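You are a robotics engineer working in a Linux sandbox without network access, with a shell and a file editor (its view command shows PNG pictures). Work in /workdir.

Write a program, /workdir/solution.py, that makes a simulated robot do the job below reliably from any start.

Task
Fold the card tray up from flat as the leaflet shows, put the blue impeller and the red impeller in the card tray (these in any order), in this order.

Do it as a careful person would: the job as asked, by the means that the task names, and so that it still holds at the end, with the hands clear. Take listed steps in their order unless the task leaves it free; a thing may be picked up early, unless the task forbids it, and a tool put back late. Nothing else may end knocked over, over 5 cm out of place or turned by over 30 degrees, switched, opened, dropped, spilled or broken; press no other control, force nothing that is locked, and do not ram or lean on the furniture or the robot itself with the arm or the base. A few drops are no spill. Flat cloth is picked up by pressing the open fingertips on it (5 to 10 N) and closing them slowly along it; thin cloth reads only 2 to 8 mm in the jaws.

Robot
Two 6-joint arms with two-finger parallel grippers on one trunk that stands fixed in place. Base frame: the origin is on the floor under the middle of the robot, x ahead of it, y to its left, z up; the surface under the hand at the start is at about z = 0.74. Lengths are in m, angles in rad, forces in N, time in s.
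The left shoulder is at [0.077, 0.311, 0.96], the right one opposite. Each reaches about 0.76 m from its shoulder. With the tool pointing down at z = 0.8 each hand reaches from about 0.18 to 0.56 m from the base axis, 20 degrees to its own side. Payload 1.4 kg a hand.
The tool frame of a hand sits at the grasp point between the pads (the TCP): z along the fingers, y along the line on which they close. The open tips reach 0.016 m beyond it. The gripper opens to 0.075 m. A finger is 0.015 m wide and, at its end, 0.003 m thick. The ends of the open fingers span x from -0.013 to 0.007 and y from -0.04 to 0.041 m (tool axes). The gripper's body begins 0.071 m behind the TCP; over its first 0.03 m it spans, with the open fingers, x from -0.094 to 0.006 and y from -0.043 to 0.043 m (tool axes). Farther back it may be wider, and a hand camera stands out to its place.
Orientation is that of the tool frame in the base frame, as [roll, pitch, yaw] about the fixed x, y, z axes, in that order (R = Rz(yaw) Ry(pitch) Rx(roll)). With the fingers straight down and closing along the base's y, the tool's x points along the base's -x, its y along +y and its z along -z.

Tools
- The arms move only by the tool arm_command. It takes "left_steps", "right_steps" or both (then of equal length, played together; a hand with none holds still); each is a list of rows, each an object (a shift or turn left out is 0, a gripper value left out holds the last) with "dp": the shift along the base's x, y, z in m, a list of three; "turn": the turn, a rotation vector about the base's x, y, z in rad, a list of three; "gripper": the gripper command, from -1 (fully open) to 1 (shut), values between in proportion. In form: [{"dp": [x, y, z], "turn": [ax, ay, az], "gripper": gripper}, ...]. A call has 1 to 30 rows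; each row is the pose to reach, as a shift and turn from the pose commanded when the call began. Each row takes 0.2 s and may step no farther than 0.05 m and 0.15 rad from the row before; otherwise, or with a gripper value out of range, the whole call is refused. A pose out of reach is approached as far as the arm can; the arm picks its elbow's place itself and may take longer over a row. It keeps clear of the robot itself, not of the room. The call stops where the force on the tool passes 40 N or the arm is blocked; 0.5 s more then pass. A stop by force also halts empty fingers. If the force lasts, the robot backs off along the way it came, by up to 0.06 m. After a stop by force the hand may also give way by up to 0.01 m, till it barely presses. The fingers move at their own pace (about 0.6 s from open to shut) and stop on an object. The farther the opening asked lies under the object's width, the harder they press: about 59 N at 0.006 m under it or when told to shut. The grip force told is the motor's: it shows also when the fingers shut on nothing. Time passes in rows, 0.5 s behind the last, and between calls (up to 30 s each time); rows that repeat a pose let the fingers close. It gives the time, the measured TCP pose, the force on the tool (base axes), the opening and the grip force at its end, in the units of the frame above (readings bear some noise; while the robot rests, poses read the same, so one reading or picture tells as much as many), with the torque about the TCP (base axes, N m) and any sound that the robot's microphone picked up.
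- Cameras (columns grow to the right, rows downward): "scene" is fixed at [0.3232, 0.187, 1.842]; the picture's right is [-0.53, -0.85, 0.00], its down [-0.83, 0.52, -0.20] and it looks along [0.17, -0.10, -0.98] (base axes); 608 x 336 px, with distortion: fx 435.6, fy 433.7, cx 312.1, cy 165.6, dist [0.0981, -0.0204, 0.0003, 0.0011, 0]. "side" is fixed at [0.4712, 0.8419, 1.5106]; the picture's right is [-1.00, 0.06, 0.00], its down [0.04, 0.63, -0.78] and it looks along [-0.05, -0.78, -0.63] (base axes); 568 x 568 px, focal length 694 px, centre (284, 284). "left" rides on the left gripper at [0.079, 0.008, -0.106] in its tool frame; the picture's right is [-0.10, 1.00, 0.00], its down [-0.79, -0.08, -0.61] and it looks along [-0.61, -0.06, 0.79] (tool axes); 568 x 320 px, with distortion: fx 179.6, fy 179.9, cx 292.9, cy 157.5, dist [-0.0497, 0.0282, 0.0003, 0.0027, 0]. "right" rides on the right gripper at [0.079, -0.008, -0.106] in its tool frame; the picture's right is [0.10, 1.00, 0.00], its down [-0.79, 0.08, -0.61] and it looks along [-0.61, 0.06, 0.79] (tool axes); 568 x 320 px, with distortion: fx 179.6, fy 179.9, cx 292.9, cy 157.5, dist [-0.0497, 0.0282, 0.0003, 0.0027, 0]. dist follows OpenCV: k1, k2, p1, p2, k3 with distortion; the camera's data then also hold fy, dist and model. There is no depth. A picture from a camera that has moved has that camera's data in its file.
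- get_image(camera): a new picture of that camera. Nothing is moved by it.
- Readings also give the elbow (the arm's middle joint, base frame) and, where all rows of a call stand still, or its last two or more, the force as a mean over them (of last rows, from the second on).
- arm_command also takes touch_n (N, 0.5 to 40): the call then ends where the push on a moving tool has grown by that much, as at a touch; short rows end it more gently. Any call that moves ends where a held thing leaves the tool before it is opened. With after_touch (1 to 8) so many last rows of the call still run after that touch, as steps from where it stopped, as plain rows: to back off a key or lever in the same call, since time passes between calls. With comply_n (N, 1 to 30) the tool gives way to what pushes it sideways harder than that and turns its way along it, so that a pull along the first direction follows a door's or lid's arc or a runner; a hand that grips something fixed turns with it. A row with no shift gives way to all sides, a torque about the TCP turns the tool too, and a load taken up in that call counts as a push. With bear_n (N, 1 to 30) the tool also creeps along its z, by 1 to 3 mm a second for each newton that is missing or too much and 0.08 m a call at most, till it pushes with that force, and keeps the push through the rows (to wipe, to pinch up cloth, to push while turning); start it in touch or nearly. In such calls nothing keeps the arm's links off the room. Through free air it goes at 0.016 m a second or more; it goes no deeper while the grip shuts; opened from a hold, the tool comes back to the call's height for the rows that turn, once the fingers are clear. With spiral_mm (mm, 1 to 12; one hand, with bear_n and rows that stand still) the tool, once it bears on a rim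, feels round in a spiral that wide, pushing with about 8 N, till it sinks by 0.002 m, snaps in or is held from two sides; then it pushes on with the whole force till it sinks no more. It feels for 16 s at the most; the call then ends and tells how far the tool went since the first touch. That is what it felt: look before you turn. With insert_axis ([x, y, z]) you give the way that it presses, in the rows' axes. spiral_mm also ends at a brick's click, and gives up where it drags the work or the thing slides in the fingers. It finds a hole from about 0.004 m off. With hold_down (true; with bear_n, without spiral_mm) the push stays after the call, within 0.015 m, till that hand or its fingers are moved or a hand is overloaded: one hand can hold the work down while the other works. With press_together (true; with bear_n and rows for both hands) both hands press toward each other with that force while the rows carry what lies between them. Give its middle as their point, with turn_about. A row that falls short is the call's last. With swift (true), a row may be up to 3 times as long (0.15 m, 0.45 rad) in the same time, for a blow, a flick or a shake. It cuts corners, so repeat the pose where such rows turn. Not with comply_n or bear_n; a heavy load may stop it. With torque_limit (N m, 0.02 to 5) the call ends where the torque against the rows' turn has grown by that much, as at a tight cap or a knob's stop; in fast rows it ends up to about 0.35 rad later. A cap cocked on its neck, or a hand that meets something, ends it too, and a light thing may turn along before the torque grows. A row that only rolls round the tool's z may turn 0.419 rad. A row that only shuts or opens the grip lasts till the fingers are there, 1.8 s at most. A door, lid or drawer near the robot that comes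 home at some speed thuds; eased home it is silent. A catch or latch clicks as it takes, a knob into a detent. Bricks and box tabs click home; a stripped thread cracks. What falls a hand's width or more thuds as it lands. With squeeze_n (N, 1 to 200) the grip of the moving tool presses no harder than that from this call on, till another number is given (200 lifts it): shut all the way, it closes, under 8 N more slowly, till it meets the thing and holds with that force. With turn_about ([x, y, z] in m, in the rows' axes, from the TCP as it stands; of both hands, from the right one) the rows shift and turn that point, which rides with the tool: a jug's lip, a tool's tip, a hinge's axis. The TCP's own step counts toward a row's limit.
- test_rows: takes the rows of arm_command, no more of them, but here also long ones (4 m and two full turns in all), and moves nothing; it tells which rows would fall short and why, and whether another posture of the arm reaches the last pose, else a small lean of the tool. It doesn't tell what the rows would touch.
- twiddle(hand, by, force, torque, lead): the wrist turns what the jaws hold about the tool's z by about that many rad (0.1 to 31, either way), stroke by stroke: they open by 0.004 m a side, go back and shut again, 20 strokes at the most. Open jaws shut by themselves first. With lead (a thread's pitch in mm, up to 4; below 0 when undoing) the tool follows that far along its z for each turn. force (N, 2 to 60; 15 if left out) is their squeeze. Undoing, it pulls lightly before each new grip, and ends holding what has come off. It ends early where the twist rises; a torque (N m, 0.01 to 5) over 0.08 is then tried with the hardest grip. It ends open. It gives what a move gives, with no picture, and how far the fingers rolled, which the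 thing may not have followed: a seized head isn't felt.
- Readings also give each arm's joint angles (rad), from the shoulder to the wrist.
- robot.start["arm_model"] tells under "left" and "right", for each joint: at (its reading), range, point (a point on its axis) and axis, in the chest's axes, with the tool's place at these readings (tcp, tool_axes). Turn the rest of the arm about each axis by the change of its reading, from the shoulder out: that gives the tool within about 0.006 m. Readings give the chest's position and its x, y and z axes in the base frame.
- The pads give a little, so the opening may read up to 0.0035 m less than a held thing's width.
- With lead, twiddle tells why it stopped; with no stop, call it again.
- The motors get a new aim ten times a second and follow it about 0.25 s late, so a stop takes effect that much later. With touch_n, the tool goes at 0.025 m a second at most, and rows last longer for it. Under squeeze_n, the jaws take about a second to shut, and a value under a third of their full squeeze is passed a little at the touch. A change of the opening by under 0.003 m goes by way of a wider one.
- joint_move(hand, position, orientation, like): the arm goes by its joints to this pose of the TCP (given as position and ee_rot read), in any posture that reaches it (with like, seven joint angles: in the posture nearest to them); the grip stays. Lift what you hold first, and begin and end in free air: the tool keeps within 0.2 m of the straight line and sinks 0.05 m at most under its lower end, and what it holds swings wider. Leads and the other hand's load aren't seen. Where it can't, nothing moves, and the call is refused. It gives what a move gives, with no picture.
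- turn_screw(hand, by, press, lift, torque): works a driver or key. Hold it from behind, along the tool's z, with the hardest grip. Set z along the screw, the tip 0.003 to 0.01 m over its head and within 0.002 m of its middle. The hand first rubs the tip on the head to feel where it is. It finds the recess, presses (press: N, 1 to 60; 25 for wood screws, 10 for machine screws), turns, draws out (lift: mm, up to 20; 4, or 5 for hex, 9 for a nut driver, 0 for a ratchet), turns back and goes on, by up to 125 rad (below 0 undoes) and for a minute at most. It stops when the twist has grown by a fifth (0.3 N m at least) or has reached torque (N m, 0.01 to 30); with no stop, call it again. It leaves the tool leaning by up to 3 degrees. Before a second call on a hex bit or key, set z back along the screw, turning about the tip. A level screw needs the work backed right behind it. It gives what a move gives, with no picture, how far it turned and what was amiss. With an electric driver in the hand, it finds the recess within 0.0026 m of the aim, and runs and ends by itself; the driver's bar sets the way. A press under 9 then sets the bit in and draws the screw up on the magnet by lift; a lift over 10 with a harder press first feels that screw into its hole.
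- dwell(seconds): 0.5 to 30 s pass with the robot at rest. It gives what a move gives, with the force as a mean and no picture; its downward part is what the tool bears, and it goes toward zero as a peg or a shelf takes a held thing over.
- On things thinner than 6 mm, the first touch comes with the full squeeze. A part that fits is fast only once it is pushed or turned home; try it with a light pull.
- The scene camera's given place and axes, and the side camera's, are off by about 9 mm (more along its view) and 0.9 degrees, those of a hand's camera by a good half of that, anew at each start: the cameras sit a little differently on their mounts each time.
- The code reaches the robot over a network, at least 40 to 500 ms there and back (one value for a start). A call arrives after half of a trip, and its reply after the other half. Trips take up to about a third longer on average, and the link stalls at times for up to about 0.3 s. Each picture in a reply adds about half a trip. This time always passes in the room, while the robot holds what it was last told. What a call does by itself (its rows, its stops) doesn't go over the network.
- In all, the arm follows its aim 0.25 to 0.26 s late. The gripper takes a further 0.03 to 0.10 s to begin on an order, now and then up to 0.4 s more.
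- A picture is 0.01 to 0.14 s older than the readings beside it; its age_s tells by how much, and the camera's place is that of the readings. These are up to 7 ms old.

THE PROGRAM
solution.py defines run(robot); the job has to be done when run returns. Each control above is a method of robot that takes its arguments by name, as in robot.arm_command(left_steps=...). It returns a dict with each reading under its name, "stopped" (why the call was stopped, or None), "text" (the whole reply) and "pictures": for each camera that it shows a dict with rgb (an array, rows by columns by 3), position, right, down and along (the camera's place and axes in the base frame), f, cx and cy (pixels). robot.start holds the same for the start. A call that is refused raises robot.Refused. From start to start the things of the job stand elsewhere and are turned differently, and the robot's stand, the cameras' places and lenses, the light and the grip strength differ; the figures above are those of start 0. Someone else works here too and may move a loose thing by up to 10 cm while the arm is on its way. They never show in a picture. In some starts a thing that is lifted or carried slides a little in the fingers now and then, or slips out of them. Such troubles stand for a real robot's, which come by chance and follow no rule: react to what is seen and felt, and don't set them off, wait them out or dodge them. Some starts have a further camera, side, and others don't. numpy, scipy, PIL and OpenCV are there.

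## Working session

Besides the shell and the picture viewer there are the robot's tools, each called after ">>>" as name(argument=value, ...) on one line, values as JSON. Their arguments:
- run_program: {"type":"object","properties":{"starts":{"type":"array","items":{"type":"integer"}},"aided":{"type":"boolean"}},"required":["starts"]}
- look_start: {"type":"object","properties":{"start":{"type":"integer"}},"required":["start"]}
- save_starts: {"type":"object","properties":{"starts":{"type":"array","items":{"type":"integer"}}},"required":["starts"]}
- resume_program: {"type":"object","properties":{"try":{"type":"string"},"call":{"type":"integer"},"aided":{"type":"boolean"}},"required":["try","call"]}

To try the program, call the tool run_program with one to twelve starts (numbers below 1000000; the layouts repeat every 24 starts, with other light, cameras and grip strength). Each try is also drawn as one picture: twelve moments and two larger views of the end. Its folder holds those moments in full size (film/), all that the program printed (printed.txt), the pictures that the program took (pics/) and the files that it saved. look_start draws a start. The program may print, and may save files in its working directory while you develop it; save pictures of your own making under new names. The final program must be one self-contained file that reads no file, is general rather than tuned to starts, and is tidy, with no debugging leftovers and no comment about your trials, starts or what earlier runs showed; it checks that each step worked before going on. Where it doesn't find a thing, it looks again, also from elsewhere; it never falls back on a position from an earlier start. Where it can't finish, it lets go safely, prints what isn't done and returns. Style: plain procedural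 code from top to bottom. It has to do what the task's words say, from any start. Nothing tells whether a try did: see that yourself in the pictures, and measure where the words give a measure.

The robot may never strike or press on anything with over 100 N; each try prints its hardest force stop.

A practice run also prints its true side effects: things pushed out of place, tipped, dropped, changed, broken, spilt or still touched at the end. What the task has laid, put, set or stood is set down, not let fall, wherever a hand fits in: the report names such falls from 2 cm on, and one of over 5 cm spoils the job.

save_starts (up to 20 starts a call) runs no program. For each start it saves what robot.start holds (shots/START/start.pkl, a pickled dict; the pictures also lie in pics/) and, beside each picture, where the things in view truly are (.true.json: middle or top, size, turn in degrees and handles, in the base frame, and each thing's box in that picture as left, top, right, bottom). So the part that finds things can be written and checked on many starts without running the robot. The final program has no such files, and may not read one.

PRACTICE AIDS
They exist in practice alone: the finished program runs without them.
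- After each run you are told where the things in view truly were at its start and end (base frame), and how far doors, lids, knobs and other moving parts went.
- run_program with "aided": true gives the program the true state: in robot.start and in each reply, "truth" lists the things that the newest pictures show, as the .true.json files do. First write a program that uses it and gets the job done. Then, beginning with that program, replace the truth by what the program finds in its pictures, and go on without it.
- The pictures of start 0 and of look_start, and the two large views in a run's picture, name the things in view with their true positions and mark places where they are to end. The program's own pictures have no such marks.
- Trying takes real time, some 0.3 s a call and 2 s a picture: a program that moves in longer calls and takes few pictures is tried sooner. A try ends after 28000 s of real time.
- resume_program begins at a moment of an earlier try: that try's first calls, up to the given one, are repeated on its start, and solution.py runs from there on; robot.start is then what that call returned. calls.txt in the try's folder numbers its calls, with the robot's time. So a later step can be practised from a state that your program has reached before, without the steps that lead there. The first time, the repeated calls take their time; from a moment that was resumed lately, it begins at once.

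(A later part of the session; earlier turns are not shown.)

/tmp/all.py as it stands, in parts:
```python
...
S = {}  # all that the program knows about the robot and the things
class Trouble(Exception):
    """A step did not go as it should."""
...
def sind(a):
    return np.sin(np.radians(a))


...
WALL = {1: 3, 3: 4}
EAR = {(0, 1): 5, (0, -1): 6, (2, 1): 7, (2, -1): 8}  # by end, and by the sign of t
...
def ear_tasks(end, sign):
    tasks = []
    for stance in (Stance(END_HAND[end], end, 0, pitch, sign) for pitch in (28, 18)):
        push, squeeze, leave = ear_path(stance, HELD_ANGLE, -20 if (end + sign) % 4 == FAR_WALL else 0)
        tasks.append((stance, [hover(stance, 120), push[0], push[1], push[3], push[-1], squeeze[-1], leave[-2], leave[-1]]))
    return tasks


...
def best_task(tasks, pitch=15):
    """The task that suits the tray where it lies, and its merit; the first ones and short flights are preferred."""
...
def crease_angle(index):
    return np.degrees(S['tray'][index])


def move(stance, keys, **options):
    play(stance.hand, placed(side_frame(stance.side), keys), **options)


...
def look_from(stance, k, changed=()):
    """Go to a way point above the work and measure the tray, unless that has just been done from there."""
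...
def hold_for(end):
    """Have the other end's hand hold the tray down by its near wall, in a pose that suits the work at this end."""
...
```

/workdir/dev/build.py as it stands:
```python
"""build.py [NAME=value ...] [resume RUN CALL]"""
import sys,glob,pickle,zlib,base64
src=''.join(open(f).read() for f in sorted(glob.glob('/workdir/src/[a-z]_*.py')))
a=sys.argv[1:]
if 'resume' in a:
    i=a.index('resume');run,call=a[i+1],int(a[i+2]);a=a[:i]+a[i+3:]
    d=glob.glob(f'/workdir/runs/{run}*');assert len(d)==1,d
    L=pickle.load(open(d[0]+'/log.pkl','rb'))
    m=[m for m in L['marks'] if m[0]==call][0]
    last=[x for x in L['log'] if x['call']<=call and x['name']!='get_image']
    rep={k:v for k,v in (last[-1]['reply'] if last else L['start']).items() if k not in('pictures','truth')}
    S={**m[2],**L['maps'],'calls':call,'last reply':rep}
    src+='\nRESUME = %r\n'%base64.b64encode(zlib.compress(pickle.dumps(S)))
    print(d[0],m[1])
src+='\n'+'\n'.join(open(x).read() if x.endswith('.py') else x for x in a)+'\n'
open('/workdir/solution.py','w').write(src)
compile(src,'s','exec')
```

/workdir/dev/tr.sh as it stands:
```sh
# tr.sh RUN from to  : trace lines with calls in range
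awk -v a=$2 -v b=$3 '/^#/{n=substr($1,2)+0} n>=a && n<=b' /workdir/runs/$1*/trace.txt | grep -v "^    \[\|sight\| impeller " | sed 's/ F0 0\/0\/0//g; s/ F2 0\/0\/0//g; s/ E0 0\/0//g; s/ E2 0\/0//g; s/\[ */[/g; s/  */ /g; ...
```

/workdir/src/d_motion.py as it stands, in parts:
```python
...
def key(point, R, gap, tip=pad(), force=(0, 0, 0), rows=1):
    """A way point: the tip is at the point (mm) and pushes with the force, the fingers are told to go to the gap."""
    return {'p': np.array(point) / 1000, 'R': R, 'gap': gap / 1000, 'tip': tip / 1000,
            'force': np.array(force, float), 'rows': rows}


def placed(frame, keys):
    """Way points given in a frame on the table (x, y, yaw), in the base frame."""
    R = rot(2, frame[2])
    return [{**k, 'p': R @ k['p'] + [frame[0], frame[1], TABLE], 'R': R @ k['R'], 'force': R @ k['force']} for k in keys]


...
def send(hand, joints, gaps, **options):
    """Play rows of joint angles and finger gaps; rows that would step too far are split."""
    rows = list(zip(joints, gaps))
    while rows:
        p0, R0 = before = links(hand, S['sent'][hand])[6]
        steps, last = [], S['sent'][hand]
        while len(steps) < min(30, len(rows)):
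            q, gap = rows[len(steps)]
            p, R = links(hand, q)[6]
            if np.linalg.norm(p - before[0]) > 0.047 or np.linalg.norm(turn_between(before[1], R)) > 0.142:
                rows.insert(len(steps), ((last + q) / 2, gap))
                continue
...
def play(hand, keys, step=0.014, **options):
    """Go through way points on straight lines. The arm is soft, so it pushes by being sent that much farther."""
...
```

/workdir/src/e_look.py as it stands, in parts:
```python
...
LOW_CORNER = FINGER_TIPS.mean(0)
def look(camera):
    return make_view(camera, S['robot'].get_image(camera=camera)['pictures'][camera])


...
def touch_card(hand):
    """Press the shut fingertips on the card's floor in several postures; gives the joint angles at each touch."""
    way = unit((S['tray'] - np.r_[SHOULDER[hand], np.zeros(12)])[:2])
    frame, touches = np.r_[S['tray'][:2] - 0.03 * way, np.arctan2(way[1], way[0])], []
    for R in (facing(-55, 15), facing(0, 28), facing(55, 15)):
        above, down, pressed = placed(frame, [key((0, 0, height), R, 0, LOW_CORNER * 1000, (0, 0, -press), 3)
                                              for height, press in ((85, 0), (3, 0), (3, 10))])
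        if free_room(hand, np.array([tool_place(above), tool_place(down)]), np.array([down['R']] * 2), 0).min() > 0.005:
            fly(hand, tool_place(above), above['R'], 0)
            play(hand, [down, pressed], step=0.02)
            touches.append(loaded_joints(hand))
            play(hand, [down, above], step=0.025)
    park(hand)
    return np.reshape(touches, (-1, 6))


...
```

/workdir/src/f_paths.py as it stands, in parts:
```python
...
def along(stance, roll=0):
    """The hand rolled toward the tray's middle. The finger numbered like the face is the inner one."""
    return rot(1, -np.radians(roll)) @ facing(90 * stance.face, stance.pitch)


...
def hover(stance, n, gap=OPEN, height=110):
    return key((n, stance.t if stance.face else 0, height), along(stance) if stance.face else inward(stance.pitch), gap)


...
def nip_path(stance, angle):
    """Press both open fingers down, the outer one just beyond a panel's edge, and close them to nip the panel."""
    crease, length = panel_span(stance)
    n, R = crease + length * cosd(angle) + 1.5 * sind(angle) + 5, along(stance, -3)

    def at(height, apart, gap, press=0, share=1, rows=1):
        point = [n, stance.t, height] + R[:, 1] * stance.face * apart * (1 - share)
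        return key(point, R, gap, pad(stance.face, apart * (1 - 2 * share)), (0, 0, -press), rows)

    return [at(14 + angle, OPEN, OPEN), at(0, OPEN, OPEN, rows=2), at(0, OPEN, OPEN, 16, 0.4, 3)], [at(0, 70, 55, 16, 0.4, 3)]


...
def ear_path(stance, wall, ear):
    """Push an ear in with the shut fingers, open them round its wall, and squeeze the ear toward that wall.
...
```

```bash
cd /workdir && bash dev/tr.sh 040_start3 54 178 135 | grep -v "==== ->\|,110\] \| 110\] "
```

```text
#54 t116 fly right @434,-7,45.4 W 0/0
#57 t116 LOOK @417,-1,46.7 W 0/0 | true @434,-7,45.4 W 0/0
#58 t118 r [0 -124 14] err [-1 1 0] F [0 0 1] gap 74.9/0 @434,-7,45.4 W 0/0
#59 t120 r [0 -80 2] err [-2 2 -2] F [0 0 -15] gap 74.5/0 @434,-7,45.4 W 0/0
#60 t121 r [0 -83 2] err [-3 -1 -2] F [0 0 -17] gap 60.5/6 @437,-10,45.2 W 0/0
#61 t124 r [0 -60 3] err [0 4 -1] F [1 2 -16] gap 53.6/10 @437,-10,45.4 W 0/46
#62 t126 r [0 -60 40] err [-1 0 -5] F [0 0 0] gap 74.5/0 @435,-8,45.4 W 0/18
#66 t128 LOOK @418,-3,46.8 W 0/18 | true @435,-8,45.4 W 0/18
#66 t128 ==== STEP ('up', 3)
#67 t130 r [0 -122 32] err [0 1 -5] F [0 0 -1] gap 74.5/0 @435,-8,45.4 W 0/18
#68 t132 r [0 -77 2] err [0 1 -2] F [0 0 -17] gap 74.2/0 @435,-8,45.4 W 0/18
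#69 t133 r [0 -80 2] err [0 0 -2] F [1 0 -19] gap 61.2/4 @439,-12,45.4 W 0/19
#70 t136 r [0 -57 3] err [3 3 -2] F [0 2 -16] gap 51.1/7 @439,-12,45.4 W 0/67
#71 t138 r [0 -57 40] err [-1 1 -5] F [0 0 0] gap 74.9/0 @437,-11,45.2 W 0/32
#75 t139 LOOK @420,-5,46.8 W 0/32 | true @437,-11,45.2 W 0/32
#75 t139 ==== STEP ('wall', 3)
#75 t139 best_pose Stance(hand='right', side=3, face=1, pitch=27, t=0) [420. -5. 47.] 20
#75 t139 best_pose Stance(hand='right', side=3, face=1, pitch=27, t=0) [420. -5. 47.] 20
#76 t143 r [0 -137 64] err [1 0 -5] F [-1 0 2] gap 45.8/0 @437,-11,45.2 W 0/32
#77 t144 r [0 -110 32] err [-1 0 -6] F [0 0 1] gap 45.8/0 @437,-11,45.2 W 0/32
#78 t147 r [0 -87 53] err [1 4 -4] F [0 -1 -7] gap 2.1/46 @436,-9,46.2 W 0/63
#79 t148 r [0 -62 1] err [2 5 -1] F [1 -1 -3] gap 2.1/46 @436,-8,46.2 W 1/77
#80 t152 r [0 -62 1] err [10 7 2] F [1 -1 -5] gap 3.2/50 @443,-3,46.6 W 1/144 E0 0/-10 E2 -10/0
#82 t160 r [0 -62 1] err [4 2 -1] F [0 0 -1] gap 2.1/44 @440,-8,45.8 W 1/90 E0 0/-12 E2 -12/0 F2 1/0/0
#83 t161 r [0 -62 1] err [0 2 -4] F [0 0 0] gap 50.0/0 @440,-8,45.6 W 1/85 E0 0/-12 E2 -12/0
#87 t163 LOOK @425,-5,47.4 W 1/85 E0 0/-12 E2 -12/0 | true @440,-8,45.6 W 1/85 E0 0/-12 E2 -12/0
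#87 t163 ==== STEP ('up', 1)
#88 t165 fly right @440,-8,45.6 W 1/85 E0 0/-12 E2 -12/0
#91 t165 LOOK @425,1,46.9 W 1/85 E0 0/-12 E2 -12/0 | true @440,-8,45.6 W 1/85 E0 0/-12 E2 -12/0
#92 t167 r [0 125 15] err [-2 1 -5] F [0 0 1] gap 74.9/0 @440,-8,45.6 W 1/85 E0 0/-12 E2 -12/0
#93 t169 r [0 80 2] err [-2 4 2] F [0 -1 -16] gap 74.5/0 @440,-8,45.6 W 1/85 E0 0/-12 E2 -12/0
#94 t170 r [0 83 2] err [-2 5 2] F [0 -1 -17] gap 64.0/7 @439,-7,45.6 W 1/85 E0 0/-12 E2 -12/0
#95 t173 r [0 63 3] err [-4 -6 -3] F [0 -2 -17] gap 51.1/0 @439,-7,45.6 W 0/85 E0 0/-12 E2 -12/0
#96 t175 r [0 63 40] err [-2 0 -2] F [0 0 0] gap 74.9/0 @439,-7,45.6 W 0/85 E0 0/-12 E2 -12/0
#100 t177 LOOK @425,2,46.7 W 0/85 E0 0/-12 E2 -12/0 | true @439,-7,45.6 W 0/85 E0 0/-12 E2 -12/0
#100 t177 ==== STEP ('up', 1)
#101 t179 r [0 125 14] err [-2 -1 -2] F [-1 0 2] gap 74.9/0 @439,-7,45.6 W 0/85 E0 0/-12 E2 -12/0
#102 t181 r [0 80 2] err [-4 3 2] F [0 -1 -15] gap 74.5/0 @439,-7,45.8 W 0/85 E0 0/-12 E2 -12/0
#103 t182 r [0 83 2] err [-4 5 1] F [0 -1 -16] gap 63.0/6 @439,-7,45.6 W 0/85 E0 0/-12 E2 -12/0
#104 t185 r [0 63 3] err [-6 -3 -2] F [1 -3 -15] gap 53.9/9 @440,-8,45.8 W 45/85 E0 0/-12 E2 -12/0
#105 t187 r [0 63 40] err [-2 -1 -2] F [0 0 1] gap 74.9/0 @440,-8,45.6 W 18/85 E0 0/-12 E2 -12/0
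#109 t189 LOOK @427,1,46.8 W 18/85 E0 0/-12 E2 -12/0 | true @440,-8,45.6 W 18/85 E0 0/-12 E2 -12/0
#109 t189 ==== STEP ('up', 1)
#110 t191 r [0 122 32] err [-2 -2 -3] F [0 0 0] gap 74.9/0 @440,-8,45.6 W 18/85 E0 0/-12 E2 -12/0
#111 t193 r [0 77 2] err [0 3 5] F [0 0 -17] gap 74.5/0 @441,-9,45.0 W 9/85 E0 0/-12 E2 -12/0 F2 1/0/0
#112 t194 r [0 80 2] err [0 8 3] F [0 -1 -17] gap 55.6/1 @441,-9,45.0 W 9/85 E0 0/-12 E2 -12/0 F0 1/0/0 F2 1/0/0
#113 t198 r [0 68 3] err [-2 -9 -4] F [0 -2 -16] gap 41.6/0 @441,-10,45.0 W 14/85 E0 0/-12 E2 -12/0 F0 1/0/0 F2 1/0/0
#114 t200 r [0 68 40] err [-2 0 -2] F [0 0 -1] gap 74.5/0 @442,-11,45.4 W 14/85 E0 0/-12 E2 -12/0 F0 1/0/0 F2 1/0/0
#118 t201 LOOK @428,-2,46.4 W 14/85 E0 0/-12 E2 -12/0 F0 1/0/0 F2 1/0/0 | true @442,-11,45.4 W 14/85 E0 0/-12 E2 -12/0 F0 1/0/0 F2 1/0/
#118 t201 ==== STEP ('up', 1)
#119 t203 r [0 123 28] err [-1 0 -2] F [0 0 1] gap 74.5/0 @442,-11,45.4 W 14/85 E0 0/-12 E2 -12/0 F0 1/0/0 F2 1/0/0
#120 t205 r [0 78 2] err [-2 4 1] F [0 -1 -16] gap 74.5/0 @442,-11,45.4 W 14/85 E0 0/-12 E2 -12/0 F0 1/0/0 F2 1/0/0
#121 t206 r [0 81 2] err [-2 5 1] F [0 -1 -17] gap 63.7/7 @442,-10,45.0 W 14/85 E0 0/-12 E2 -12/0 F0 1/0/0 F2 1/0/0
#122 t210 r [0 62 3] err [-4 -3 -2] F [0 -3 -16] gap 52.2/4 @443,-12,45.4 W 59/85 E0 0/-12 E2 -12/0
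#123 t212 r [0 62 40] err [-2 -1 -1] F [0 0 -1] gap 74.9/0 @443,-13,45.0 W 27/85 E0 0/-12 E2 -12/0 F2 1/0/0
#127 t213 LOOK @430,-4,46.1 W 27/85 E0 0/-12 E2 -12/0 F2 1/0/0 | true @443,-13,45.0 W 27/85 E0 0/-12 E2 -12/0 F2 1/0/0
#127 t213 ==== STEP ('up', 1)
#128 t215 r [0 119 41] err [-4 -2 -3] F [0 0 2] gap 74.9/0 @443,-13,45.0 W 27/85 E0 0/-12 E2 -12/0 F2 1/0/0
#129 t217 r [0 74 2] err [-2 3 1] F [0 -1 -16] gap 74.5/0 @444,-13,45.0 W 27/85 E0 0/-12 E2 -12/0 F2 1/0/0
#130 t219 r [0 77 2] err [-1 5 1] F [0 -1 -17] gap 60.2/5 @443,-13,45.0 W 27/85 E0 0/-12 E2 -12/0 F2 1/0/0
#131 t222 r [0 59 3] err [-3 -2 -3] F [0 -3 -15] gap 47.9/0 @443,-13,45.0 W 76/85 E0 0/-12 E2 -12/0 F2 1/0/0
#132 t224 r [0 59 40] err [-3 -1 -2] F [0 0 1] gap 74.9/0 @444,-14,45.2 W 37/85 E0 0/-12 E2 -12/0
#136 t226 LOOK @430,-6,46.2 W 37/85 E0 0/-12 E2 -12/0 | true @444,-14,45.2 W 37/85 E0 0/-12 E2 -12/0
#136 t226 ==== STEP ('wall', 1)
#136 t226 best_pose Stance(hand='left', side=1, face=1, pitch=15, t=0) [365. 40. 90.] 15
#136 t226 best_pose Stance(hand='left', side=1, face=-1, pitch=15, t=0) [425. 120. 20.] 14
#136 t226 best_pose Stance(hand='right', side=1, face=-1, pitch=27, t=0) [430. -6. 46.] 20
#136 t226 best_pose Stance(hand='right', side=1, face=-1, pitch=27, t=0) [470. -20. 55.] 17
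#137 t228 r [0 132 70] err [3 1 7] F [1 0 -1] gap 45.8/0 @444,-14,45.2 W 37/85 E0 0/-12 E2 -12/0
#138 t230 r [0 107 36] err [-3 0 -5] F [0 0 1] gap 45.8/0 @444,-15,45.2 W 37/85 E0 0/-12 E2 -12/0
#139 t233 r [0 84 55] err [-1 1 -5] F [0 0 -5] gap 3.2/10 @445,-17,43.6 W 65/84 E0 0/-12 E2 -11/0
#140 t234 r [0 62 1] err [2 -3 2] F [0 0 -1] gap 3.2/10 @450,-18,43.8 W 73/84 E0 0/-12 E2 -11/0
#141 t237 r [0 62 1] err [-6 -1 -7] F [0 0 -4] gap 2.8/8 @447,-22,44.2 W 128/84 E0 0/-12 E2 -11/0
#143 t244 r [0 62 1] err [-4 -1 -4] F [0 0 1] gap 2.8/9 @446,-18,45.0 W 75/84 E0 0/-12 E2 -11/0
#144 t246 r slide to [8 22 1] err [-4 0 -3] F [0 0 0] gap 2.8/8 @483,-30,53.7 W 74/84 E0 0/-12 E2 -11/0
#145 t248 r [0 62 1] err [-1 0 -2] F [-1 0 2] gap 50.0/0 @483,-30,53.9 W 74/84 E0 0/-12 E2 -11/0
#149 t250 LOOK @469,-24,55.3 W 74/84 E0 0/-12 E2 -11/0 | true @483,-30,53.9 W 74/84 E0 0/-12 E2 -11/0
#149 t250 ==== STEP ('ear', 2, 1)
#149 t250 best_pose Stance(hand='left', side=0, face=0, pitch=30, t=1) [469. -25. 55.] 20
#150 t255 fly right @483,-30,54.0 W ?/? E0 ?/? E2 ?/? F0 ?/?/? F2 ?/0/0
#151 t260 fly left @483,-30,53.9 W 74/84 E0 0/-12 E2 -11/0
#154 t260 LOOK @471,-18,54.9 W 74/84 E0 0/-12 E2 -11/0 | true @483,-30,53.9 W 74/84 E0 0/-12 E2 -11/0
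#155 t262 l [66 83 75] err [1 1 -1] F [0 0 0] gap 42.0/0 @483,-30,53.9 W 74/84 E0 0/-12 E2 -11/0
#156 t264 l [66 70 32] err [1 -2 -1] F [0 0 0] gap 2.1/53 @486,-32,53.7 W 74/84 E0 0/-11 E2 -11/0
#157 t267 l slide to [58 67 33] err [1 -1 0] F [0 0 -1] gap 2.1/53 @482,-37,54.1 W 78/84 E0 0/-11 E2 -11/0
#158 t268 l [66 63 33] err [-2 5 -3] F [0 0 -14] gap 2.1/53 @476,-35,54.3 W 88/84 E0 0/-11 E2 -11/0
#159 t271 fly right @476,-35,54.3 W 89/84 E0 0/-11 E2 -11/0
#162 t271 LOOK @461,-24,56.6 W 89/84 E0 0/-11 E2 -11/0 | true @476,-35,54.3 W 89/84 E0 0/-11 E2 -11/0
#163 t274 r [-139 -106 77] err [0 2 -2] F [0 0 1] gap 0.0/41 @476,-35,54.3 W 89/84 E0 0/-11 E2 -11/0
#164 t278 r [-129 -36 26] err [-7 -3 -3] F [2 1 0] gap 64.4/0 @472,-34,52.7 W 91/99 E0 0/-11 E2 18/0 F0 2/0/0 F2 -1/0/0
#165 t283 r [-51 -41 26] err [-6 -10 -1] F [2 2 0] gap 24.1/0 @472,-29,53.7 W 90/100 E0 0/-11 E2 5/0 F0 1/0/0 F2 0/1/0
#166 t286 r [-87 2 30] err [8 -15 6] F [0 2 -2] gap 74.9/0 @466,-28,51.8 W 91/135 E0 0/-11 E2 -1/0 F0 1/0/0 F2 0/1/0
#170 t287 LOOK @453,-18,54.3 W 91/85 E0 0/-11 E2 1/0 F0 1/0/0 F2 0/1/0 | true @467,-28,52.7 W 91/85 E0 0/-11 E2 1/0 F0 1/0/0 F2 0/1/0
#170 t287 ==== STEP ('ear', 2, 1)
#171 t289 r [-139 -95 79] err [-1 2 1] F [0 0 1] gap 0.0/41 @468,-28,52.8 W 91/85 E0 0/-11 E2 1/0 F0 1/0/0 F2 0/1/0
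#172 t294 r [-129 -35 26] err [-7 -5 -3] F [1 1 1] gap 64.0/0 @465,-27,52.0 W 93/102 E0 0/-11 E2 21/0 F0 2/0/0 F2 -3/1/1
#173 t299 r [-51 -41 25] err [-48 -11 -1] F [8 2 -5] gap 23.4/0 @470,-12,57.0 W 94/100 E0 0/-11 E2 14/0 F0 1/0/0 F2 -1/1/1
#174 t301 r [-87 3 29] err [-5 -33 0] F [2 5 -1] gap 74.2/0 @455,-8,52.7 W 98/109 E0 0/-11 E2 13/0 F0 2/0/0 F2 -3/1/1
#178 t303 LOOK @443,2,55.3 W 95/85 E0 0/-11 E2 7/0 F2 0/1/1 | true @457,-9,53.5 W 95/85 E0 0/-11 E2 7/0 F2 0/1/1
#178 t303 ==== STEP ('ear', 2, 1)
```

```bash
cd /workdir && grep -n "^def " dev/sk.py; sed -n '/^def ear/,/^def flap/p' dev/sk.py | head -70; for i in 10 11 12 13 14 15; do echo "--- e$i"; grep -n "ear\|hold\|clamp" dev/e$i.py | cut -c1-170; done
```

```text
1:def frame(k): c=S['card'];return np.array([c[0],c[1],0.74]),rz(c[2]+k*np.pi/2)
2:def pt(f,n,t,z): return f[0]+f[1]@[n,t,z]/1000
3:def tool(f,face,P,roll): return f[1]@ry(-np.radians(roll))@rz(face*np.pi/2)@ry(-np.radians(P))@DOWN
4:def sind(a): return np.sin(np.radians(a))
5:def cosd(a): return np.cos(np.radians(a))
6:def gc(mm): return gcmd(mm/1000)
7:def pivot(h,k,D,L,t,face,P,th0,top,sq=11,N=24,a=7):
18:def pinch(h,k,t,face,P,th0,sig):
30:def bend(h,k,t,face,P,tip,th,F=6,say='bend',n=1):
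32:def letgo(h,k,t,face,P,tip,th):
35:def hold(h,k,n,t,yaw,P,N=20):
39:def unhold(h):
42:def ear(h,k,s,thw,yaw,P,top=140,r=38,w=33):
52:def ear2(h,k,s,thw,yaw,P,w=28,d=36,back=18):
60:def flap(h,k,face,P,sig=25,t=0):
78:def ear3(h,k,s,face,thw,sig=22,w=32,d=40,back=14):
89:def over(h,k,face,P,sig=25,t=0):
103:def over(h,k,face,P,sig=25,t=0):
116:def overbend(h,k,t,face,P,th0,top=158,roll=24):
126:def slide(h,k,t,face,P,pose):
132:def leaning(f,yaw,ln,lt):
135:def ear4(h,k,s,yaw,lm,yaw2,lm2,d=40,back=22,thw=86):
147:def crease(h,k,t,face,P,th0,top=148,r=45):
154:def holder(h,k,n,t,face,P,roll,N=20,fly_=True):
159:def crease(h,k,t,yaw,P0,P1,th0,top=148,r=45):
166:def inward(f,P,lean=0): return f[1]@rx(-np.radians(lean))@toolR(180,P)
167:def clamp(h,k,s,n=66,P=30,N=16,th=88,g0=45):
172:def unclamp(h):
176:def ear5(h,k,s,P=28,thw=87,gp=30,y0=-28):
188:def clamp(h,k,s,n=66,P=30,N=16,th=88,g0=45,pose=None):
195:def ear5(h,k,s,P=28,thw=87,gp=26,y0=-28):
207:def lift(h,k,face,P,sig=25,t=0):
def ear(h,k,s,thw,yaw,P,top=140,r=38,w=33):
    f=frame(k);R=f[1]@toolR(yaw,P);up=np.array([0,s*cosd(thw),sind(thw)]);m=np.array([0,-s*sind(thw),cosd(thw)]);n=np.array([1,0,0])
    def key(a,F):
        o=n*sind(a)-m*cosd(a);p=np.array([94.9,s*61.5,1.5])+up*w+(n*cosd(a)+m*sind(a))*r+o*6
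        return K(pt(f,*p),R,-F*(f[1]@o))
    k0=key(-25,0);fly(h,k0['p']+[0,0,0.05],R,g=1)
    go(h,[k0]+[key(a,1.5+a/100) for a in np.linspace(0,90,7)],say='ear90',step=0.015)
    go(h,[key(a,1.5+a/100) for a in np.linspace(90,top,5)[1:]]+[key(top,1.5+top/100)]*6,say='ear top')
    k1=key(top*0.5,0)
    go(h,[key(top*0.85,1),key(top*0.7,0),k1,K(k1['p']+[0,0,0.055],R)],say='ear free',step=0.02)
def ear2(h,k,s,thw,yaw,P,w=28,d=36,back=18):
    f=frame(k);R=f[1]@toolR(yaw,P);up=np.array([0,s*cosd(thw),sind(thw)]);m=np.array([0,-s*sind(thw),cosd(thw)]);n=np.array([1,0,0])
    def key(x,y,Fx=0,Fy=0,**kw): return K(pt(f,*(np.array([94.9,s*61.5,1.5])+up*w+n*x+m*y)),R,f[1]@(n*Fx+m*Fy),**kw)
    k0=key(38,-28);fly(h,k0['p']+[0,0,0.05],R,g=1)
    go(h,[k0,key(38,-8,0,1),key(36,15,-0.5,1.5),key(25,d-4,-1.5,1),key(8,d,-2,0.3)],say='ear90',step=0.015)
    go(h,[key(-back,d,-2.2,0),key(-back,d,-2.2,0,n=6)],say='ear top')
    k1=key(28,d)
    go(h,[key(5,d,-0.5,0),k1,K(k1['p']+[0,0,0.055],R)],say='ear free',step=0.02)
def flap(h,k,face,P,sig=25,t=0):
def ear3(h,k,s,face,thw,sig=22,w=32,d=40,back=14):
    f=frame(k);ahead=s*face>0;R=tool(f,face,25 if ahead else 3,-sig);up=np.array([0,s*cosd(thw),sind(thw)]);m=np.array([0,-s*sind(thw),cosd(thw)]);n=np.array([1,0,0])
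    def key(x,y,Fx=0,Fy=0,**kw): return K(pt(f,*(np.array([94.9,s*61.5,1.5])+up*w+n*x+m*y)),R,f[1]@(n*Fx+m*Fy),**kw)
    e=0 if ahead else -8
    k0=key(41,-32+e);fly(h,k0['p']+[0,0,0.05],R,g=1)
    go(h,[k0,key(41,-12+e,0,1),key(40,5+e,-0.3,1.5)],say='ear20',step=0.015)
    go(h,[key(35,20+e,-1,1.3)],say='ear45',step=0.015)
    go(h,[key(24,d-6+e,-1.5,1),key(8,d+e,-2,0.3)],say='ear90',step=0.015)
    go(h,[key(-back,d+e,-2.2,0),key(-back,d+e,-2.2,0,n=6)],say='ear top')
    k1=key(28,d+e)
    go(h,[key(5,d+e,-0.5,0),k1,K(k1['p']+[0,0,0.05],R)],say='ear free',step=0.02)
def over(h,k,face,P,sig=25,t=0):
    f=frame(k);R=lambda r:tool(f,face,P,r);tB=lambda g:np.array([-1,-face*g/2,16])/1000;tA=lambda g:np.array([-1,face*g/2,16])/1000
    def key(u,z,Fn=0,Fz=0,r=-sig,tip=tB(50),**kw): return K(pt(f,u,t,z),R(r),f[1]@[Fn,0,Fz],tip=tip,**kw)
    go(h,[key(75,92,-3.5,-1.5),key(58,76,-2.5,-3.5),key(55,70,-2,-4)],say='over')
    go(h,[key(55,70,-2,-4,tip=tB(25),g=gc(25),n=2),key(55,70,-2,-4,tip=tB(0),g=1,n=2),key(54,71,-2,-4,r=10,tip=tB(0))],say='shut');snap('side')
    go(h,[key(54,71,-2,-4,r=10,tip=tA(20),g=gc(20),n=2),key(54,71,-2,-4,r=10,tip=tA(40),g=gc(40),n=2),key(54,71,-2,-4,r=10,tip=tA(62),g=gc(62),n=3)],say='open')
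    go(h,[key(54,66,-2,-4,r=-15,tip=tA(62))],say='catch');snap('side')
    go(h,[key(54,50,-2.5,-4.5,r=-10,tip=tA(50),g=gc(50),n=3)],say='down');snap('side')
    go(h,[key(58,36,-3.5,-4,r=-8,tip=tA(44),g=gc(43),n=3)],say='down')
    go(h,[key(66,27,-4.5,-3,r=-6,tip=tA(35),g=gc(33),n=3)],say='down');snap('side')
    go(h,[key(78,22,-5,-2,r=-3,tip=tA(22),g=gc(20),n=3)],say='down')
    go(h,[key(90,20,-4,0,r=0,tip=tA(10),g=gc(4),n=4)],say='pinch');snap('side')
    go(h,[key(90,20,0,-12,r=0,tip=tA(10),g=1,n=4)],say='seat');snap('side')
    go(h,[key(90,20,0,0,r=0,tip=tA(10)),key(80,20,0,0,r=0,tip=tA(30),g=gc(30),n=3),key(80,100,r=0,tip=tA(30))],say='off');snap('side')
def over(h,k,face,P,sig=25,t=0):
    f=frame(k);R=lambda r:tool(f,face,P,r);tB=lambda g:np.array([-1,-face*g/2,16])/1000;tA=lambda g:np.array([-1,face*g/2,16])/1000
    def key(u,z,Fn=0,Fz=0,r=-sig,tip=tA(50),**kw): return K(pt(f,u,t,z),R(r),f[1]@[Fn,0,Fz],tip=tip,**kw)
    go(h,[key(150,100,-0.5,tip=tB(50)),key(185,112,tip=tB(50)),key(198,112)],say='leave',step=0.02);snap('side')
    go(h,[key(195,74),key(170,76,-1),key(135,86,-2,0.5),key(100,93,-2.5,0)],say='up',step=0.015)
    go(h,[key(78,88,-3.5,-1.5),key(64,74,-1.5,-4.5)],say='over');snap('side')
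    go(h,[key(58,58,-1.5,-5,r=-14,n=3)],say='down');snap('side')
    go(h,[key(60,42,-2.5,-5,r=-9,tip=tA(44),g=gc(43),n=3)],say='down')
    go(h,[key(68,30,-4,-4,r=-6,tip=tA(35),g=gc(33),n=3)],say='down');snap('side')
    go(h,[key(78,24,-5,-2,r=-3,tip=tA(22),g=gc(20),n=3)],say='down')
    go(h,[key(90,22,-4,0,r=0,tip=tA(10),g=gc(4),n=4)],say='pinch');snap('side')
    go(h,[key(90,22,0,-12,r=0,tip=tA(10),g=1,n=4)],say='seat');snap('side')
    go(h,[key(90,22,0,0,r=0,tip=tA(10)),key(80,22,0,0,r=0,tip=tA(30),g=gc(30),n=3),key(80,100,r=0,tip=tA(30))],say='off');snap('side')
def overbend(h,k,t,face,P,th0,top=158,roll=24):
    f=frame(k);R=lambda r:tool(f,face,P,r);tA=lambda g:np.array([-1,face*g/2,16])/1000
    vA=max(0,61.5+58*cosd(th0)+1.5-70)
    def key(z,r,g,F=(0,0,0),**kw): return K(pt(f,vA,t,z),R(r),f[1]@F,tip=tA(g),g=gc(g),**kw)
    fly(h,pt(f,vA,t,85),R(-2),tip=tA(75),g=-1)
    go(h,[key(12,-2,75),key(2,-2,75,n=2),key(3,-2,75,(0,0,-20))],df=8,step=0.02,say='press')
    gth=lambda th:(0.1+(61.5-vA)*sind(th)/-cosd(th))/(sind(roll)+cosd(roll)*sind(th)/-cosd(th))
    go(h,[key(3,12,75,(-1,0,-22)),key(3,roll,70,(-2,0,-22)),key(3,roll,gth(115),(-4,0,-22),n=2),key(3,roll,gth(130),(-6,0,-24),n=2)],say='roll')
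    go(h,[key(3,roll,gth(a),(-8,0,-24),n=3) for a in(140,150,top)],say='close');wait(4)
    go(h,[key(3,roll,gth(top),(-5,0,-12)),key(3,roll,45,(-2,0,-8),n=2),key(3,roll,75,(0,0,-4),n=2),key(5,5,75),key(80,0,75)],say='off',df=8,step=0.02)
def slide(h,k,t,face,P,pose):
    f=frame(k);R=tool(f,face,P,0);fly(h,pt(f,61.5,t,85),R,g=gc(45))
    go(h,[K(pt(f,61.5,t,32),R),K(pt(f,61.5,t,32),R,g=1,n=4)],say='grab',step=0.02)
--- e10
--- e11
--- e12
8:    clamp('left',0,1,pose=(0.41,-0.02,np.radians(78)));snap('side');reloc()
9:    ear5('right',2,1,y0=-48)
11:    ear5('right',2,-1)
--- e13
--- e14
6:    ear5('right',2,-1)
--- e15
```

```bash
cd /workdir && bash dev/tr.sh 040_start10 75 145 135 | grep -v "==== ->\| 110\] \|best_pose\|LOOK\|fly" | sed -n '1,9p;25,40p' ; bash dev/tr.sh 040_start10 184 205 135 | grep -v "==== ->\| 110\] \|best_pose\|fly"
```

```text
#75 t140 ==== STEP fetch
#81 t153 l [45 138 60] err [-1 -1 1] F [0 1 1] gap 47.0/0 @384,47,87.1 W 29/0
#82 t154 l [45 111 29] err [0 1 0] F [0 0 2] gap 47.0/0 @384,47,86.8 W 29/0
#83 t157 l [45 87 53] err [-2 -2 2] F [0 1 -4] gap 4.6/13 @395,47,88.3 W 56/0
#83 t157 TROUBLE the left hand does not hold the wall ['crease_wall', 'pinch', 'check_gap']
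#87 t164 ==== STEP fetch
#92 t172 l [0 138 61] err [-4 -2 3] F [0 -1 -3] gap 46.6/0 @406,48,86.2 W 30/0
 ** ['stopped in row 5 (left hand): the force on the tool passed its limit at 40 N (the readings are from after the stop); the commande
#93 t174 TROUBLE stopped in row 5 (left hand): the force on the tool passed its limit at 40 N (the readings are from after the stop); t
#129 t229 ==== STEP ('up', 3)
#130 t231 r [0 -122 31] err [-4 0 -4] F [0 0 1] gap 74.8/0 @406,25,71.0 W 41/17 F0 0/0/?
#131 t233 r [0 -78 2] err [-1 -1 0] F [0 0 -16] gap 74.6/0 @406,25,71.0 W 41/17 F0 0/0/?
#132 t234 r [0 -81 2] err [-2 -2 0] F [0 0 -17] gap 62.4/4 @407,24,71.0 W 41/17 F0 0/0/?
#133 t238 r [0 -58 3] err [0 6 -1] F [0 2 -16] gap 52.4/8 @404,25,71.0 W 40/62 F0 0/0/?
#134 t240 r [0 -58 40] err [-1 1 -3] F [0 0 1] gap 75.0/0 @403,26,71.0 W 40/29 F0 0/0/?
#138 t242 ==== STEP ('wall', 3)
#143 t247 r [-45 -138 60] err [1 2 -2] F [-1 0 2] gap 47.0/0 @403,26,71.0 W 40/29 F0 0/0/?
#144 t249 r [-45 -111 29] err [0 0 -3] F [0 0 1] gap 47.0/0 @403,26,71.0 W 40/29 F0 0/0/?
#145 t252 r [-45 -87 53] err [2 3 -2] F [0 0 -7] gap 4.8/12 @395,31,70.5 W 40/56 F0 0/0/?
#145 t252 TROUBLE the right hand does not hold the wall ['crease_wall', 'pinch', 'check_gap']
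#184 t319 LOOK @424,22,69.0 W 74/86 E0 0/-12 E2 -12/0 | true @420,36,70.7 W 74/86 E0 0/-12 E2 -12/0
#184 t319 ==== STEP ('ear', 2, 1)
#189 t329 LOOK @427,26,68.7 W 74/86 E0 0/-12 E2 -12/0 | true @420,36,70.7 W 74/86 E0 0/-12 E2 -12/0 F2 0/0/?
#190 t331 l [66 83 75] err [-2 -1 1] F [1 0 1] gap 42.0/0 @420,36,70.7 W 74/86 E0 0/-12 E2 -12/0
#191 t334 l [66 70 32] err [-2 -1 -2] F [1 1 1] gap 2.0/60 @419,36,70.4 W 73/86 E0 0/-12 E2 -12/0
#192 t336 l slide to [60 70 33] err [0 0 -1] F [0 0 0] gap 2.0/60 @417,34,71.0 W 78/86 E0 0/-12 E2 -12/0
#193 t337 l [66 63 33] err [1 2 -1] F [0 0 -15] gap 2.0/60 @415,34,71.0 W 88/86 E0 0/-12 E2 -12/0
#197 t341 LOOK @417,24,69.8 W 88/86 E0 0/-12 E2 -12/0 | true @415,34,71.0 W 88/86 E0 0/-12 E2 -12/0
#198 t343 r [-139 -105 78] err [-1 2 -3] F [0 0 2] gap 0.0/42 @415,34,71.0 W 88/86 E0 0/-12 E2 -12/0
#199 t348 r [-129 -35 26] err [-7 -9 -3] F [1 2 1] gap 64.0/0 @411,34,69.2 W 92/102 E0 0/-12 E2 19/0 F0 2/0/0 F2 -3/1/1
#200 t353 r [-51 -41 25] err [-10 -16 -1] F [2 3 1] gap 24.2/0 @411,35,69.4 W 89/104 E0 0/-12 E2 6/0 F0 1/0/0 F2 0/1/1
#201 t356 r [-87 3 29] err [12 -23 7] F [0 3 -1] gap 74.6/0 @406,33,67.0 W 89/136 E0 0/-12 E2 -2/0 F0 1/0/0 F2 0/1/1
#205 t358 LOOK @412,25,68.4 W 89/86 E0 0/-12 E2 3/0 F0 1/0/0 F2 0/1/1 | true @410,34,69.4 W 89/86 E0 0/-12 E2 3/0 F0 1/0/0 F2 0/1/1
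#205 t358 ==== STEP ('ear', 2, 1)
```

```bash
cd /workdir && sed -n '176,206p' dev/sk.py; cat dev/e12.py dev/e14.py | cut -c1-200; ls runs | sed -n '25,34p' | tr '\n' ' '; grep -h "ear\|push\|open" runs/03[0-2]*/printed.txt | cut -c1-200 | head -30
```

```text
def ear5(h,k,s,P=28,thw=87,gp=30,y0=-28):
    f=frame(k);up=np.array([0,s*cosd(thw),sind(thw)]);m=np.array([0,-s*sind(thw),cosd(thw)]);n=np.array([1,0,0])
    def key(x,y,w,lean,g,Fx=0,Fy=0,**kw):
        return K(pt(f,*(np.array([94.9,s*61.5,1.5])+up*w+n*x+m*y)),inward(f,P,s*(lean+90-thw)),f[1]@(n*Fx+m*Fy),tip=np.array([-1,s*g/2,16])/1000,g=gc(g),**kw)
    k0=key(44,y0,12,12,0);fly(h,k0['p']+[0,0,0.07],k0['R'],g=1)
    go(h,[k0,key(48,-7,12,22,0,0,1.2),key(48,4,12,22,0,-0.3,1.5)],say='ear12',step=0.015)
    go(h,[key(44,20,14,18,0,-1,1.5)],say='ear35',step=0.015)
    go(h,[key(34,34,22,0,0,-1.5,1),key(32,35,22,0,30,-1.5,1),key(28,37,22,0,65,-1.5,1,n=2),key(10,40,22,0,65,-2,0.3)],say='ear90',step=0.015)
    go(h,[key(-14,40,22,0,65,-2,-0.7),key(-22,38,22,0,50,-1.8,-1,n=2)],say='ear125')
    go(h,[key(-34,gp,22,0,gp+1.5,-1.2,0,n=3),key(-44,gp-1.5,22,0,gp,-1,0,n=5)],say='ear top',squeeze_n=200)
    go(h,[key(-30,38,22,0,39.5,0,0,n=2),key(-15,47,22,0,47,0,0.5,n=2),key(-8,54,22,0,53,0,1,n=2),key(-8,68,22,0,67,0,1,n=2)],say='ear back')
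    go(h,[key(-8,66,22,0,75,n=2),key(-8,66,85,0,75)],say='ear free',step=0.02)
def clamp(h,k,s,n=66,P=30,N=16,th=88,g0=45,pose=None):
    f=frame(k);R=lambda:inward(f,P,s*(90-th));p=lambda w:pt(f,n,s*(61.5+w*cosd(th)),1.5+w*sind(th))
    fly(h,p(90),R(),g=gc(g0))
    go(h,[K(p(32),R()),K(p(32),R(),g=1,n=4)],say='grab',step=0.02,squeeze_n=200)
    if pose:
        S['card']=pose;f=frame(k);go(h,[K(p(32),R())],say='slid')
    go(h,[K(p(32),R(),[0,0,-N])],df=6,say='bear')
def ear5(h,k,s,P=28,thw=87,gp=26,y0=-28):
    f=frame(k);up=np.array([0,s*cosd(thw),sind(thw)]);m=np.array([0,-s*sind(thw),cosd(thw)]);n=np.array([1,0,0])
    def key(x,y,w,lean,g,Fx=0,Fy=0,**kw):
        return K(pt(f,*(np.array([94.9,s*61.5,1.5])+up*w+n*x+m*y)),inward(f,P,s*(lean+90-thw)),f[1]@(n*Fx+m*Fy),tip=np.array([-1,s*g/2,16])/1000,g=gc(g),**kw)
    k0=key(44,y0,14,12,0);fly(h,k0['p']+[0,0,0.07],k0['R'],g=1)
    go(h,[k0,key(46,-7,14,20,0,0,0.4),key(46,4,14,20,0,0,0.6),key(42,18,16,16,0,-0.3,0.6)],say='ear35',step=0.015)
    go(h,[key(34,28,22,0,0,-0.5,0.4)]+[key(34,28,22,0,g,-0.5,0.4) for g in range(8,65,8)],say='open',step=0.015)
    go(h,[key(24,35,22,0,64,-0.7,0.3),key(10,39,22,0,64,-0.8,0)],say='ear90',step=0.015)
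    go(h,[key(-8,40,22,0,62,-0.8,-0.3),key(-18,38,22,0,50,-0.8,-0.5,n=2)],say='ear125')
    go(h,[key(-32,30,22,0,31.5,-0.6,0,n=3),key(-44,gp-1.5,22,0,gp,-0.5,0,n=8)],say='ear top',squeeze_n=200)
    go(h,[key(-30,38,22,0,39.5,0,0,n=2),key(-15,47,22,0,47,0,0.5,n=2),key(-8,54,22,0,53,0,1,n=2),key(-8,68,22,0,67,0,1,n=2)],say='ear back')
    go(h,[key(-8,66,22,0,75,n=2),key(-8,66,85,0,75)],say='ear free',step=0.02)
def ang(name,dry): return dry if S.get('dry') else angle(name)
def reloc():
    if not S.get('dry'):relocate()
def job():
    S['card']=(0.36,-0.013,np.radians(54));reloc()
    S['g']={'right':-1,'left':-1}
    fly('right',np.array([0.36,-0.22,0.9]),toolR(45,20),g=1)
    clamp('left',0,1,pose=(0.41,-0.02,np.radians(78)));snap('side');reloc()
    ear5('right',2,1,y0=-48)
    snap('side');reloc()
    ear5('right',2,-1)
    snap('side')
def run(robot):
    init(robot)
    try: job()
    finally: done()
def reloc():
    if not S.get('dry'):relocate()
def job():
    S['card']=(0.41,-0.015,np.radians(79));reloc()
    S['g']={'right':-1,'left':1}
    ear5('right',2,-1)
    snap('side');reloc()
    lift('right',2,1,15)
    over('right',2,1,15)
def run(robot):
    init(robot)
    try: job()
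    finally: done()
027_start16 028_start16 029_start16 030_start16 031_start16 032_start16 033_start16 034_start16 035_start0 035_start1 l t164 bear want [66 63 33] err [-0.3  2.3 -0.4] rot [0 0 0] F [  1   0 -15] gap 2.0/52 F=91 B=88 lf=-29 rf=-29 @[3 3 2] 78 0
r t169 ear12 want [-143  -58   14] err [-1.9  9.9 -6.1] rot [2 0 0] F [0 1 1] gap 0.0/40 F=91 B=88 lf=16 rf=-29 @[0 0 2] 78 0
r t170 ear35 want [-139  -42   17] err [1.7 6.1 0.2] rot [1 0 0] F [0 1 1] gap 0.0/39 F=91 B=88 lf=34 rf=-29 @[0 0 2] 78 0
r t172 ear90 want [-105  -23   26] err [ 3.4  0.4 -1.5] rot [ 0 -1  0] F [1 1 2] gap 65.0/0 F=90 B=88 lf=97 rf=-29 Ro=1 @[0 1 2] 78 0
r t174 ear125 want [-73 -25  25] err [ 7.5 -8.   0.8] rot [-2 -2  0] F [0 0 2] gap 49.9/0 F=84 B=88 lf=141 rf=-29 Ro=1 @[0 1 2] 78 0
r t176 ear top want [-51 -34  25] err [-0.2  0.4 -0.8] rot [0 0 0] F [1 0 0] gap 29.9/0 F=84 B=88 lf=152 rf=-29 Ro=1 @[0 1 2] 78 0
r t179 ear back want [-87   5  27] err [ 4.7 -0.   0.7] rot [ 0 -1  1] F [-1  1  0] gap 67.0/0 F=87 B=88 lf=82 rf=-29 Ro=1 @[0 1 2] 78 0
r t181 ear free want [-87   0  90] err [ 0.4  1.8 -1.2] rot [ 0 -1  0] F [-1  0  1] gap 74.8/0 F=88 B=88 lf=82 rf=-29 Ro=1 @[0 1 2] 78 0
r t185 ear12 want [-143   58   14] err [ 1.6 -1.6 -1.9] rot [-1  0  0] F [-2  1  4] gap 0.0/38 F=88 B=88 lf=82 lb=12 rf=-29 Ro=1 @[0 0 2] 78 0
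r t186 ear35 want [-139   42   17] err [ 3.4 -0.5 -2.5] rot [0 0 0] F [-3  2  8] gap 0.0/38 F=88 B=88 lf=82 lb=34 rf=-29 Ro=1 @[ 0 -1  2] 78 0
r t189 ear90 want [-105   23   26] err [14.4 -7.4  6.4] rot [-2 -3  1] F [-1  0  2] gap 65.0/0 F=88 B=88 lf=82 lb=32 rf=-29 Ro=1 @[ 1 -2  2] 79 0
r t190 ear125 want [-73  25  25] err [8.9 3.2 0.4] rot [ 1 -2  1] F [0 0 1] gap 49.9/0 F=88 B=88 lf=82 lb=32 rf=-29 Ro=1 @[ 1 -2  2] 79 0
r t192 ear top want [-51  34  25] err [ 5.5 -0.1  1.1] rot [ 0 -1  0] F [0 0 1] gap 29.9/0 F=88 B=88 lf=82 lb=32 rf=-29 Ro=1 @[ 1 -2  2] 79 0
r t195 ear back want [-87  -5  27] err [2.  0.9 2.1] rot [ 0 -1  0] F [ 0 -1  0] gap 66.7/0 F=87 B=88 lf=86 lb=32 rf=-29 Ro=1 @[ 1 -2  1] 79 0
r t197 ear free want [-87   0  90] err [ 0.1 -0.2 -0.9] rot [0 0 0] F [0 0 1] gap 74.8/0 F=88 B=88 lf=82 lb=32 rf=-29 Ro=1 @[ 2 -3  2] 79 0
r t200 ear35 want [-137   44   18] err [ 1.1 -2.9 -0.1] rot [-1 -1  0] F [-1  1  3] gap 0.0/37 F=88 B=88 lf=82 lb=36 rf=-29 Ro=1 @[0 0 2] 79 0
r t203 open want [-129   35   25] err [-0.5 -7.5  3.4] rot [-2  0 -1] F [ 1  0 -1] gap 64.4/0 F=88 B=88 lf=82 lb=57 rf=-29 Ro=1 @[0 0 2] 79 0
r t204 ear90 want [-105   24   26] err [ 0.4 -4.1  2.4] rot [-1  0  0] F [ 2  0 -2] gap 64.4/0 F=88 B=88 lf=82 lb=89 rf=-29 Ro=1 @[0 0 2] 79 0
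r t206 ear125 want [-77  25  25] err [-1.9  2.5 -1.7] rot [1 0 0] F [ 1  0 -1] gap 49.9/0 F=88 B=88 lf=82 lb=124 rf=-29 Ro=1 @[0 0 2] 79 0
r t209 ear top want [-51  38  25] err [-4.7  1.6 -3.4] rot [0 1 0] F [1 0 0] gap 26.1/0 F=88 B=88 lf=82 lb=154 rf=-29 Ro=1 @[0 0 2] 79 0
r t211 ear back want [-87  -5  27] err [1.1 4.6 0.9] rot [1 0 0] F [ 0 -2 -1] gap 67.0/0 F=86 B=88 lf=83 lb=82 rf=-29 Ro=1 @[0 0 1] 79 0
r t213 ear free want [-87   0  90] err [-1.9  1.9  0.5] rot [0 0 0] F [-1  0  2] gap 75.1/0 F=88 B=88 lf=81 lb=82 rf=-29 Ro=1 @[ 1 -2  2] 80 0
r t256 open want [-80   0  22] err [-1.6  0.6  2.8] rot [0 0 1] F [ 0  0 -2] gap 29.6/0 F=86 B=88 lf=90 lb=90 rf=-29 Lo=90 Lt=76 Li=103 Ro=1 @[0 0 2] 80 0
```

```bash
cd /workdir && python3 - <<'E'
def sub(f,a,b,count=1):
    s=open(f).read(); assert a in s,(f,a[:50]); open(f,'w').write(s.replace(a,b,count))
sub('src/d_motion.py','''    """Play rows of joint angles and finger gaps; rows that would step too far are split."""
    rows = list(zip(joints, gaps))
''','''    """Play rows of joint angles and finger gaps. Long steps are split; changes too fine for the fingers are left out."""
    rows, held = [], S['gap'][hand]
    for q, gap in zip(joints, gaps):
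        held = 0 if gap < 0.0035 else gap if abs(gap - held) > 0.0032 else held
        rows.append((q, held))
''')
sub('src/f_paths.py',"1.5 * sind(angle) + 5, along(stance, -3)","1.5 * sind(angle) + min(5 + angle / 4, 9), along(stance, -3)")
sub('src/e_look.py','''        above, down, pressed = placed(frame, [key((0, 0, height), R, 0, LOW_CORNER * 1000, (0, 0, -press), 3)
                                              for height, press in ((85, 0), (3, 0), (3, 10))])
''','''        above, near, down, pressed = placed(frame, [key((0, 0, height), R, 0, LOW_CORNER * 1000, (0, 0, -press), rows) for
                                                    height, press, rows in ((70, 0, 1), (14, 0, 1), (-2, 0, 4), (2, 7, 4))])
''')
sub('src/e_look.py',"play(hand, [down, pressed], step=0.02)","play(hand, [near, down, pressed], step=0.025)")
sub('src/e_look.py',"play(hand, [down, above], step=0.025)","play(hand, [near, above], step=0.025)")
E
cat > dev/x3.py <<'E'
def work():
    end, sign = 2, 1
    hold_for(end)
    stance, wall, ear = best_task(ear_tasks(end, sign))[0][0], WALL[(end + sign) % 4], EAR[(end, sign)]
    look_from(stance, hover(stance, 120, 0))
    push, squeeze, leave = ear_path(stance, np.clip(crease_angle(wall), 75, 100), crease_angle(ear))
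    move(stance, push[:1], step=0.03)
    for k in push[1:7] + [push[9], push[-1]]:
        move(stance, [k], step=0.015)
        look('side'); look('right')
    raise Trouble('stop')
E
python3 dev/build.py resume 040_start3 149 dev/x3.py
```

```text
/workdir/runs/040_start3 ('ear', 2, 1)
```

>>> resume_program(try="040_start3", call=149, aided=true)

```text
start 3: the program ran to its end; ended at 300 s after 42 calls; force stops 0; side effects: none; picture: runs/041_start3/film.png
truly, at the start (base frame, m): card tray middle [0.434, -0.007, 0.741], turned 45.0 degrees; blue impeller middle [0.337, -0.393, 0.763], turned -112.0 degrees; card tray inside top [0.431, -0.004, 0.743], turned 45.0 degrees; red impeller middle [0.66, 0.321, 0.763], turned 128.0 degrees; card tray left inner wall middle [0.299, -0.143, 0.741], turned to 0.0 degrees (shut 90.0, open 0.0); card tray left wall top middle [0.321, -0.121, 0.741], turned to 0.0 degrees (shut 90.0, open 0.0); card tray left outer wall middle [0.344, -0.098, 0.741], turned to 0.0 degrees (shut 90.0, open 0.0); card tray left front ear middle [0.411, -0.157, 0.741], turned to 0.0 degrees (shut 90.0, open 0.0); card tray left back ear middle [0.284, -0.031, 0.741], turned to 0.0 degrees (shut 90.0, open 0.0); card tray front wall middle [0.498, -0.071, 0.741], turned to 0.0 degrees (shut 90.0, open 0.0); card tray back wall middle [0.369, 0.057, 0.741], turned to 0.0 degrees (shut 90.0, open 0.0); card tray right outer wall middle [0.523, 0.084, 0.741], turned to 0.0 degrees (shut 90.0, open 0.0); leaflet middle [0.646, -0.318, 0.873], turned -135.0 degrees; card tray right front ear middle [0.583, 0.017, 0.741], turned to 0.0 degrees (shut 90.0, open 0.0); card tray right back ear middle [0.456, 0.143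, 0.741], turned to 0.0 degrees (shut 90.0, open 0.0); card tray right wall top middle [0.546, 0.107, 0.741], turned to 0.0 degrees (shut 90.0, open 0.0)
truly, at the end (base frame, m): card tray middle [0.472, -0.024, 0.741], turned 46.0 degrees; blue impeller middle [0.337, -0.393, 0.763], turned -112.0 degrees; card tray inside top [0.469, -0.021, 0.743], turned 46.0 degrees; red impeller middle [0.66, 0.321, 0.763], turned 128.0 degrees; card tray left inner wall middle [0.338, -0.161, 0.742], turned to 0.3 degrees (shut 90.0, open 0.0); card tray left wall top middle [0.361, -0.138, 0.742], turned to 0.5 degrees (shut 90.0, open 0.0); card tray left front ear middle [0.431, -0.154, 0.769], turned to 5.1 degrees (shut 90.0, open 0.0)
truly, parts that move: card tray left inner wall turns from 90 (shut) to 0 (open) degrees: 0 at the start, 0 to 0.3 on the way, 0.3 at the end; card tray left wall top turns from 90 (shut) to 0 (open) degrees: 0 at the start, 0 to 0.5 on the way, 0.5 at the end; card tray left outer wall turns from 90 (shut) to 0 (open) degrees: 0 at the start, -0.5 to 1.2 on the way, -0 at the end; card tray left front ear turns from 90 (shut) to 0 (open) degrees: 0 at the start, -27.8 to 21.4 on the way, 5.1 at the end; card tray left back ear turns from 90 (shut) to 0 (open) degrees: 0 at the start, 0 to 0.5 on the way, 0.4 at the end; card tray front wall turns from 90 (shut) to 0 (open) degrees: 0 at the start, 0 to 148.5 on the way, 85.4 at the end; card tray back wall turns from 90 (shut) to 0 (open) degrees: 0 at the start, 0 to 128.7 on the way, 73.6 at the end; card tray right outer wall turns from 90 (shut) to 0 (open) degrees: 0 at the start, 0 to 1.5 on the way, 0.2 at the end
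Not done: stop
t 300 4 {('up', 3): 2, ('up', 1): 5}
```

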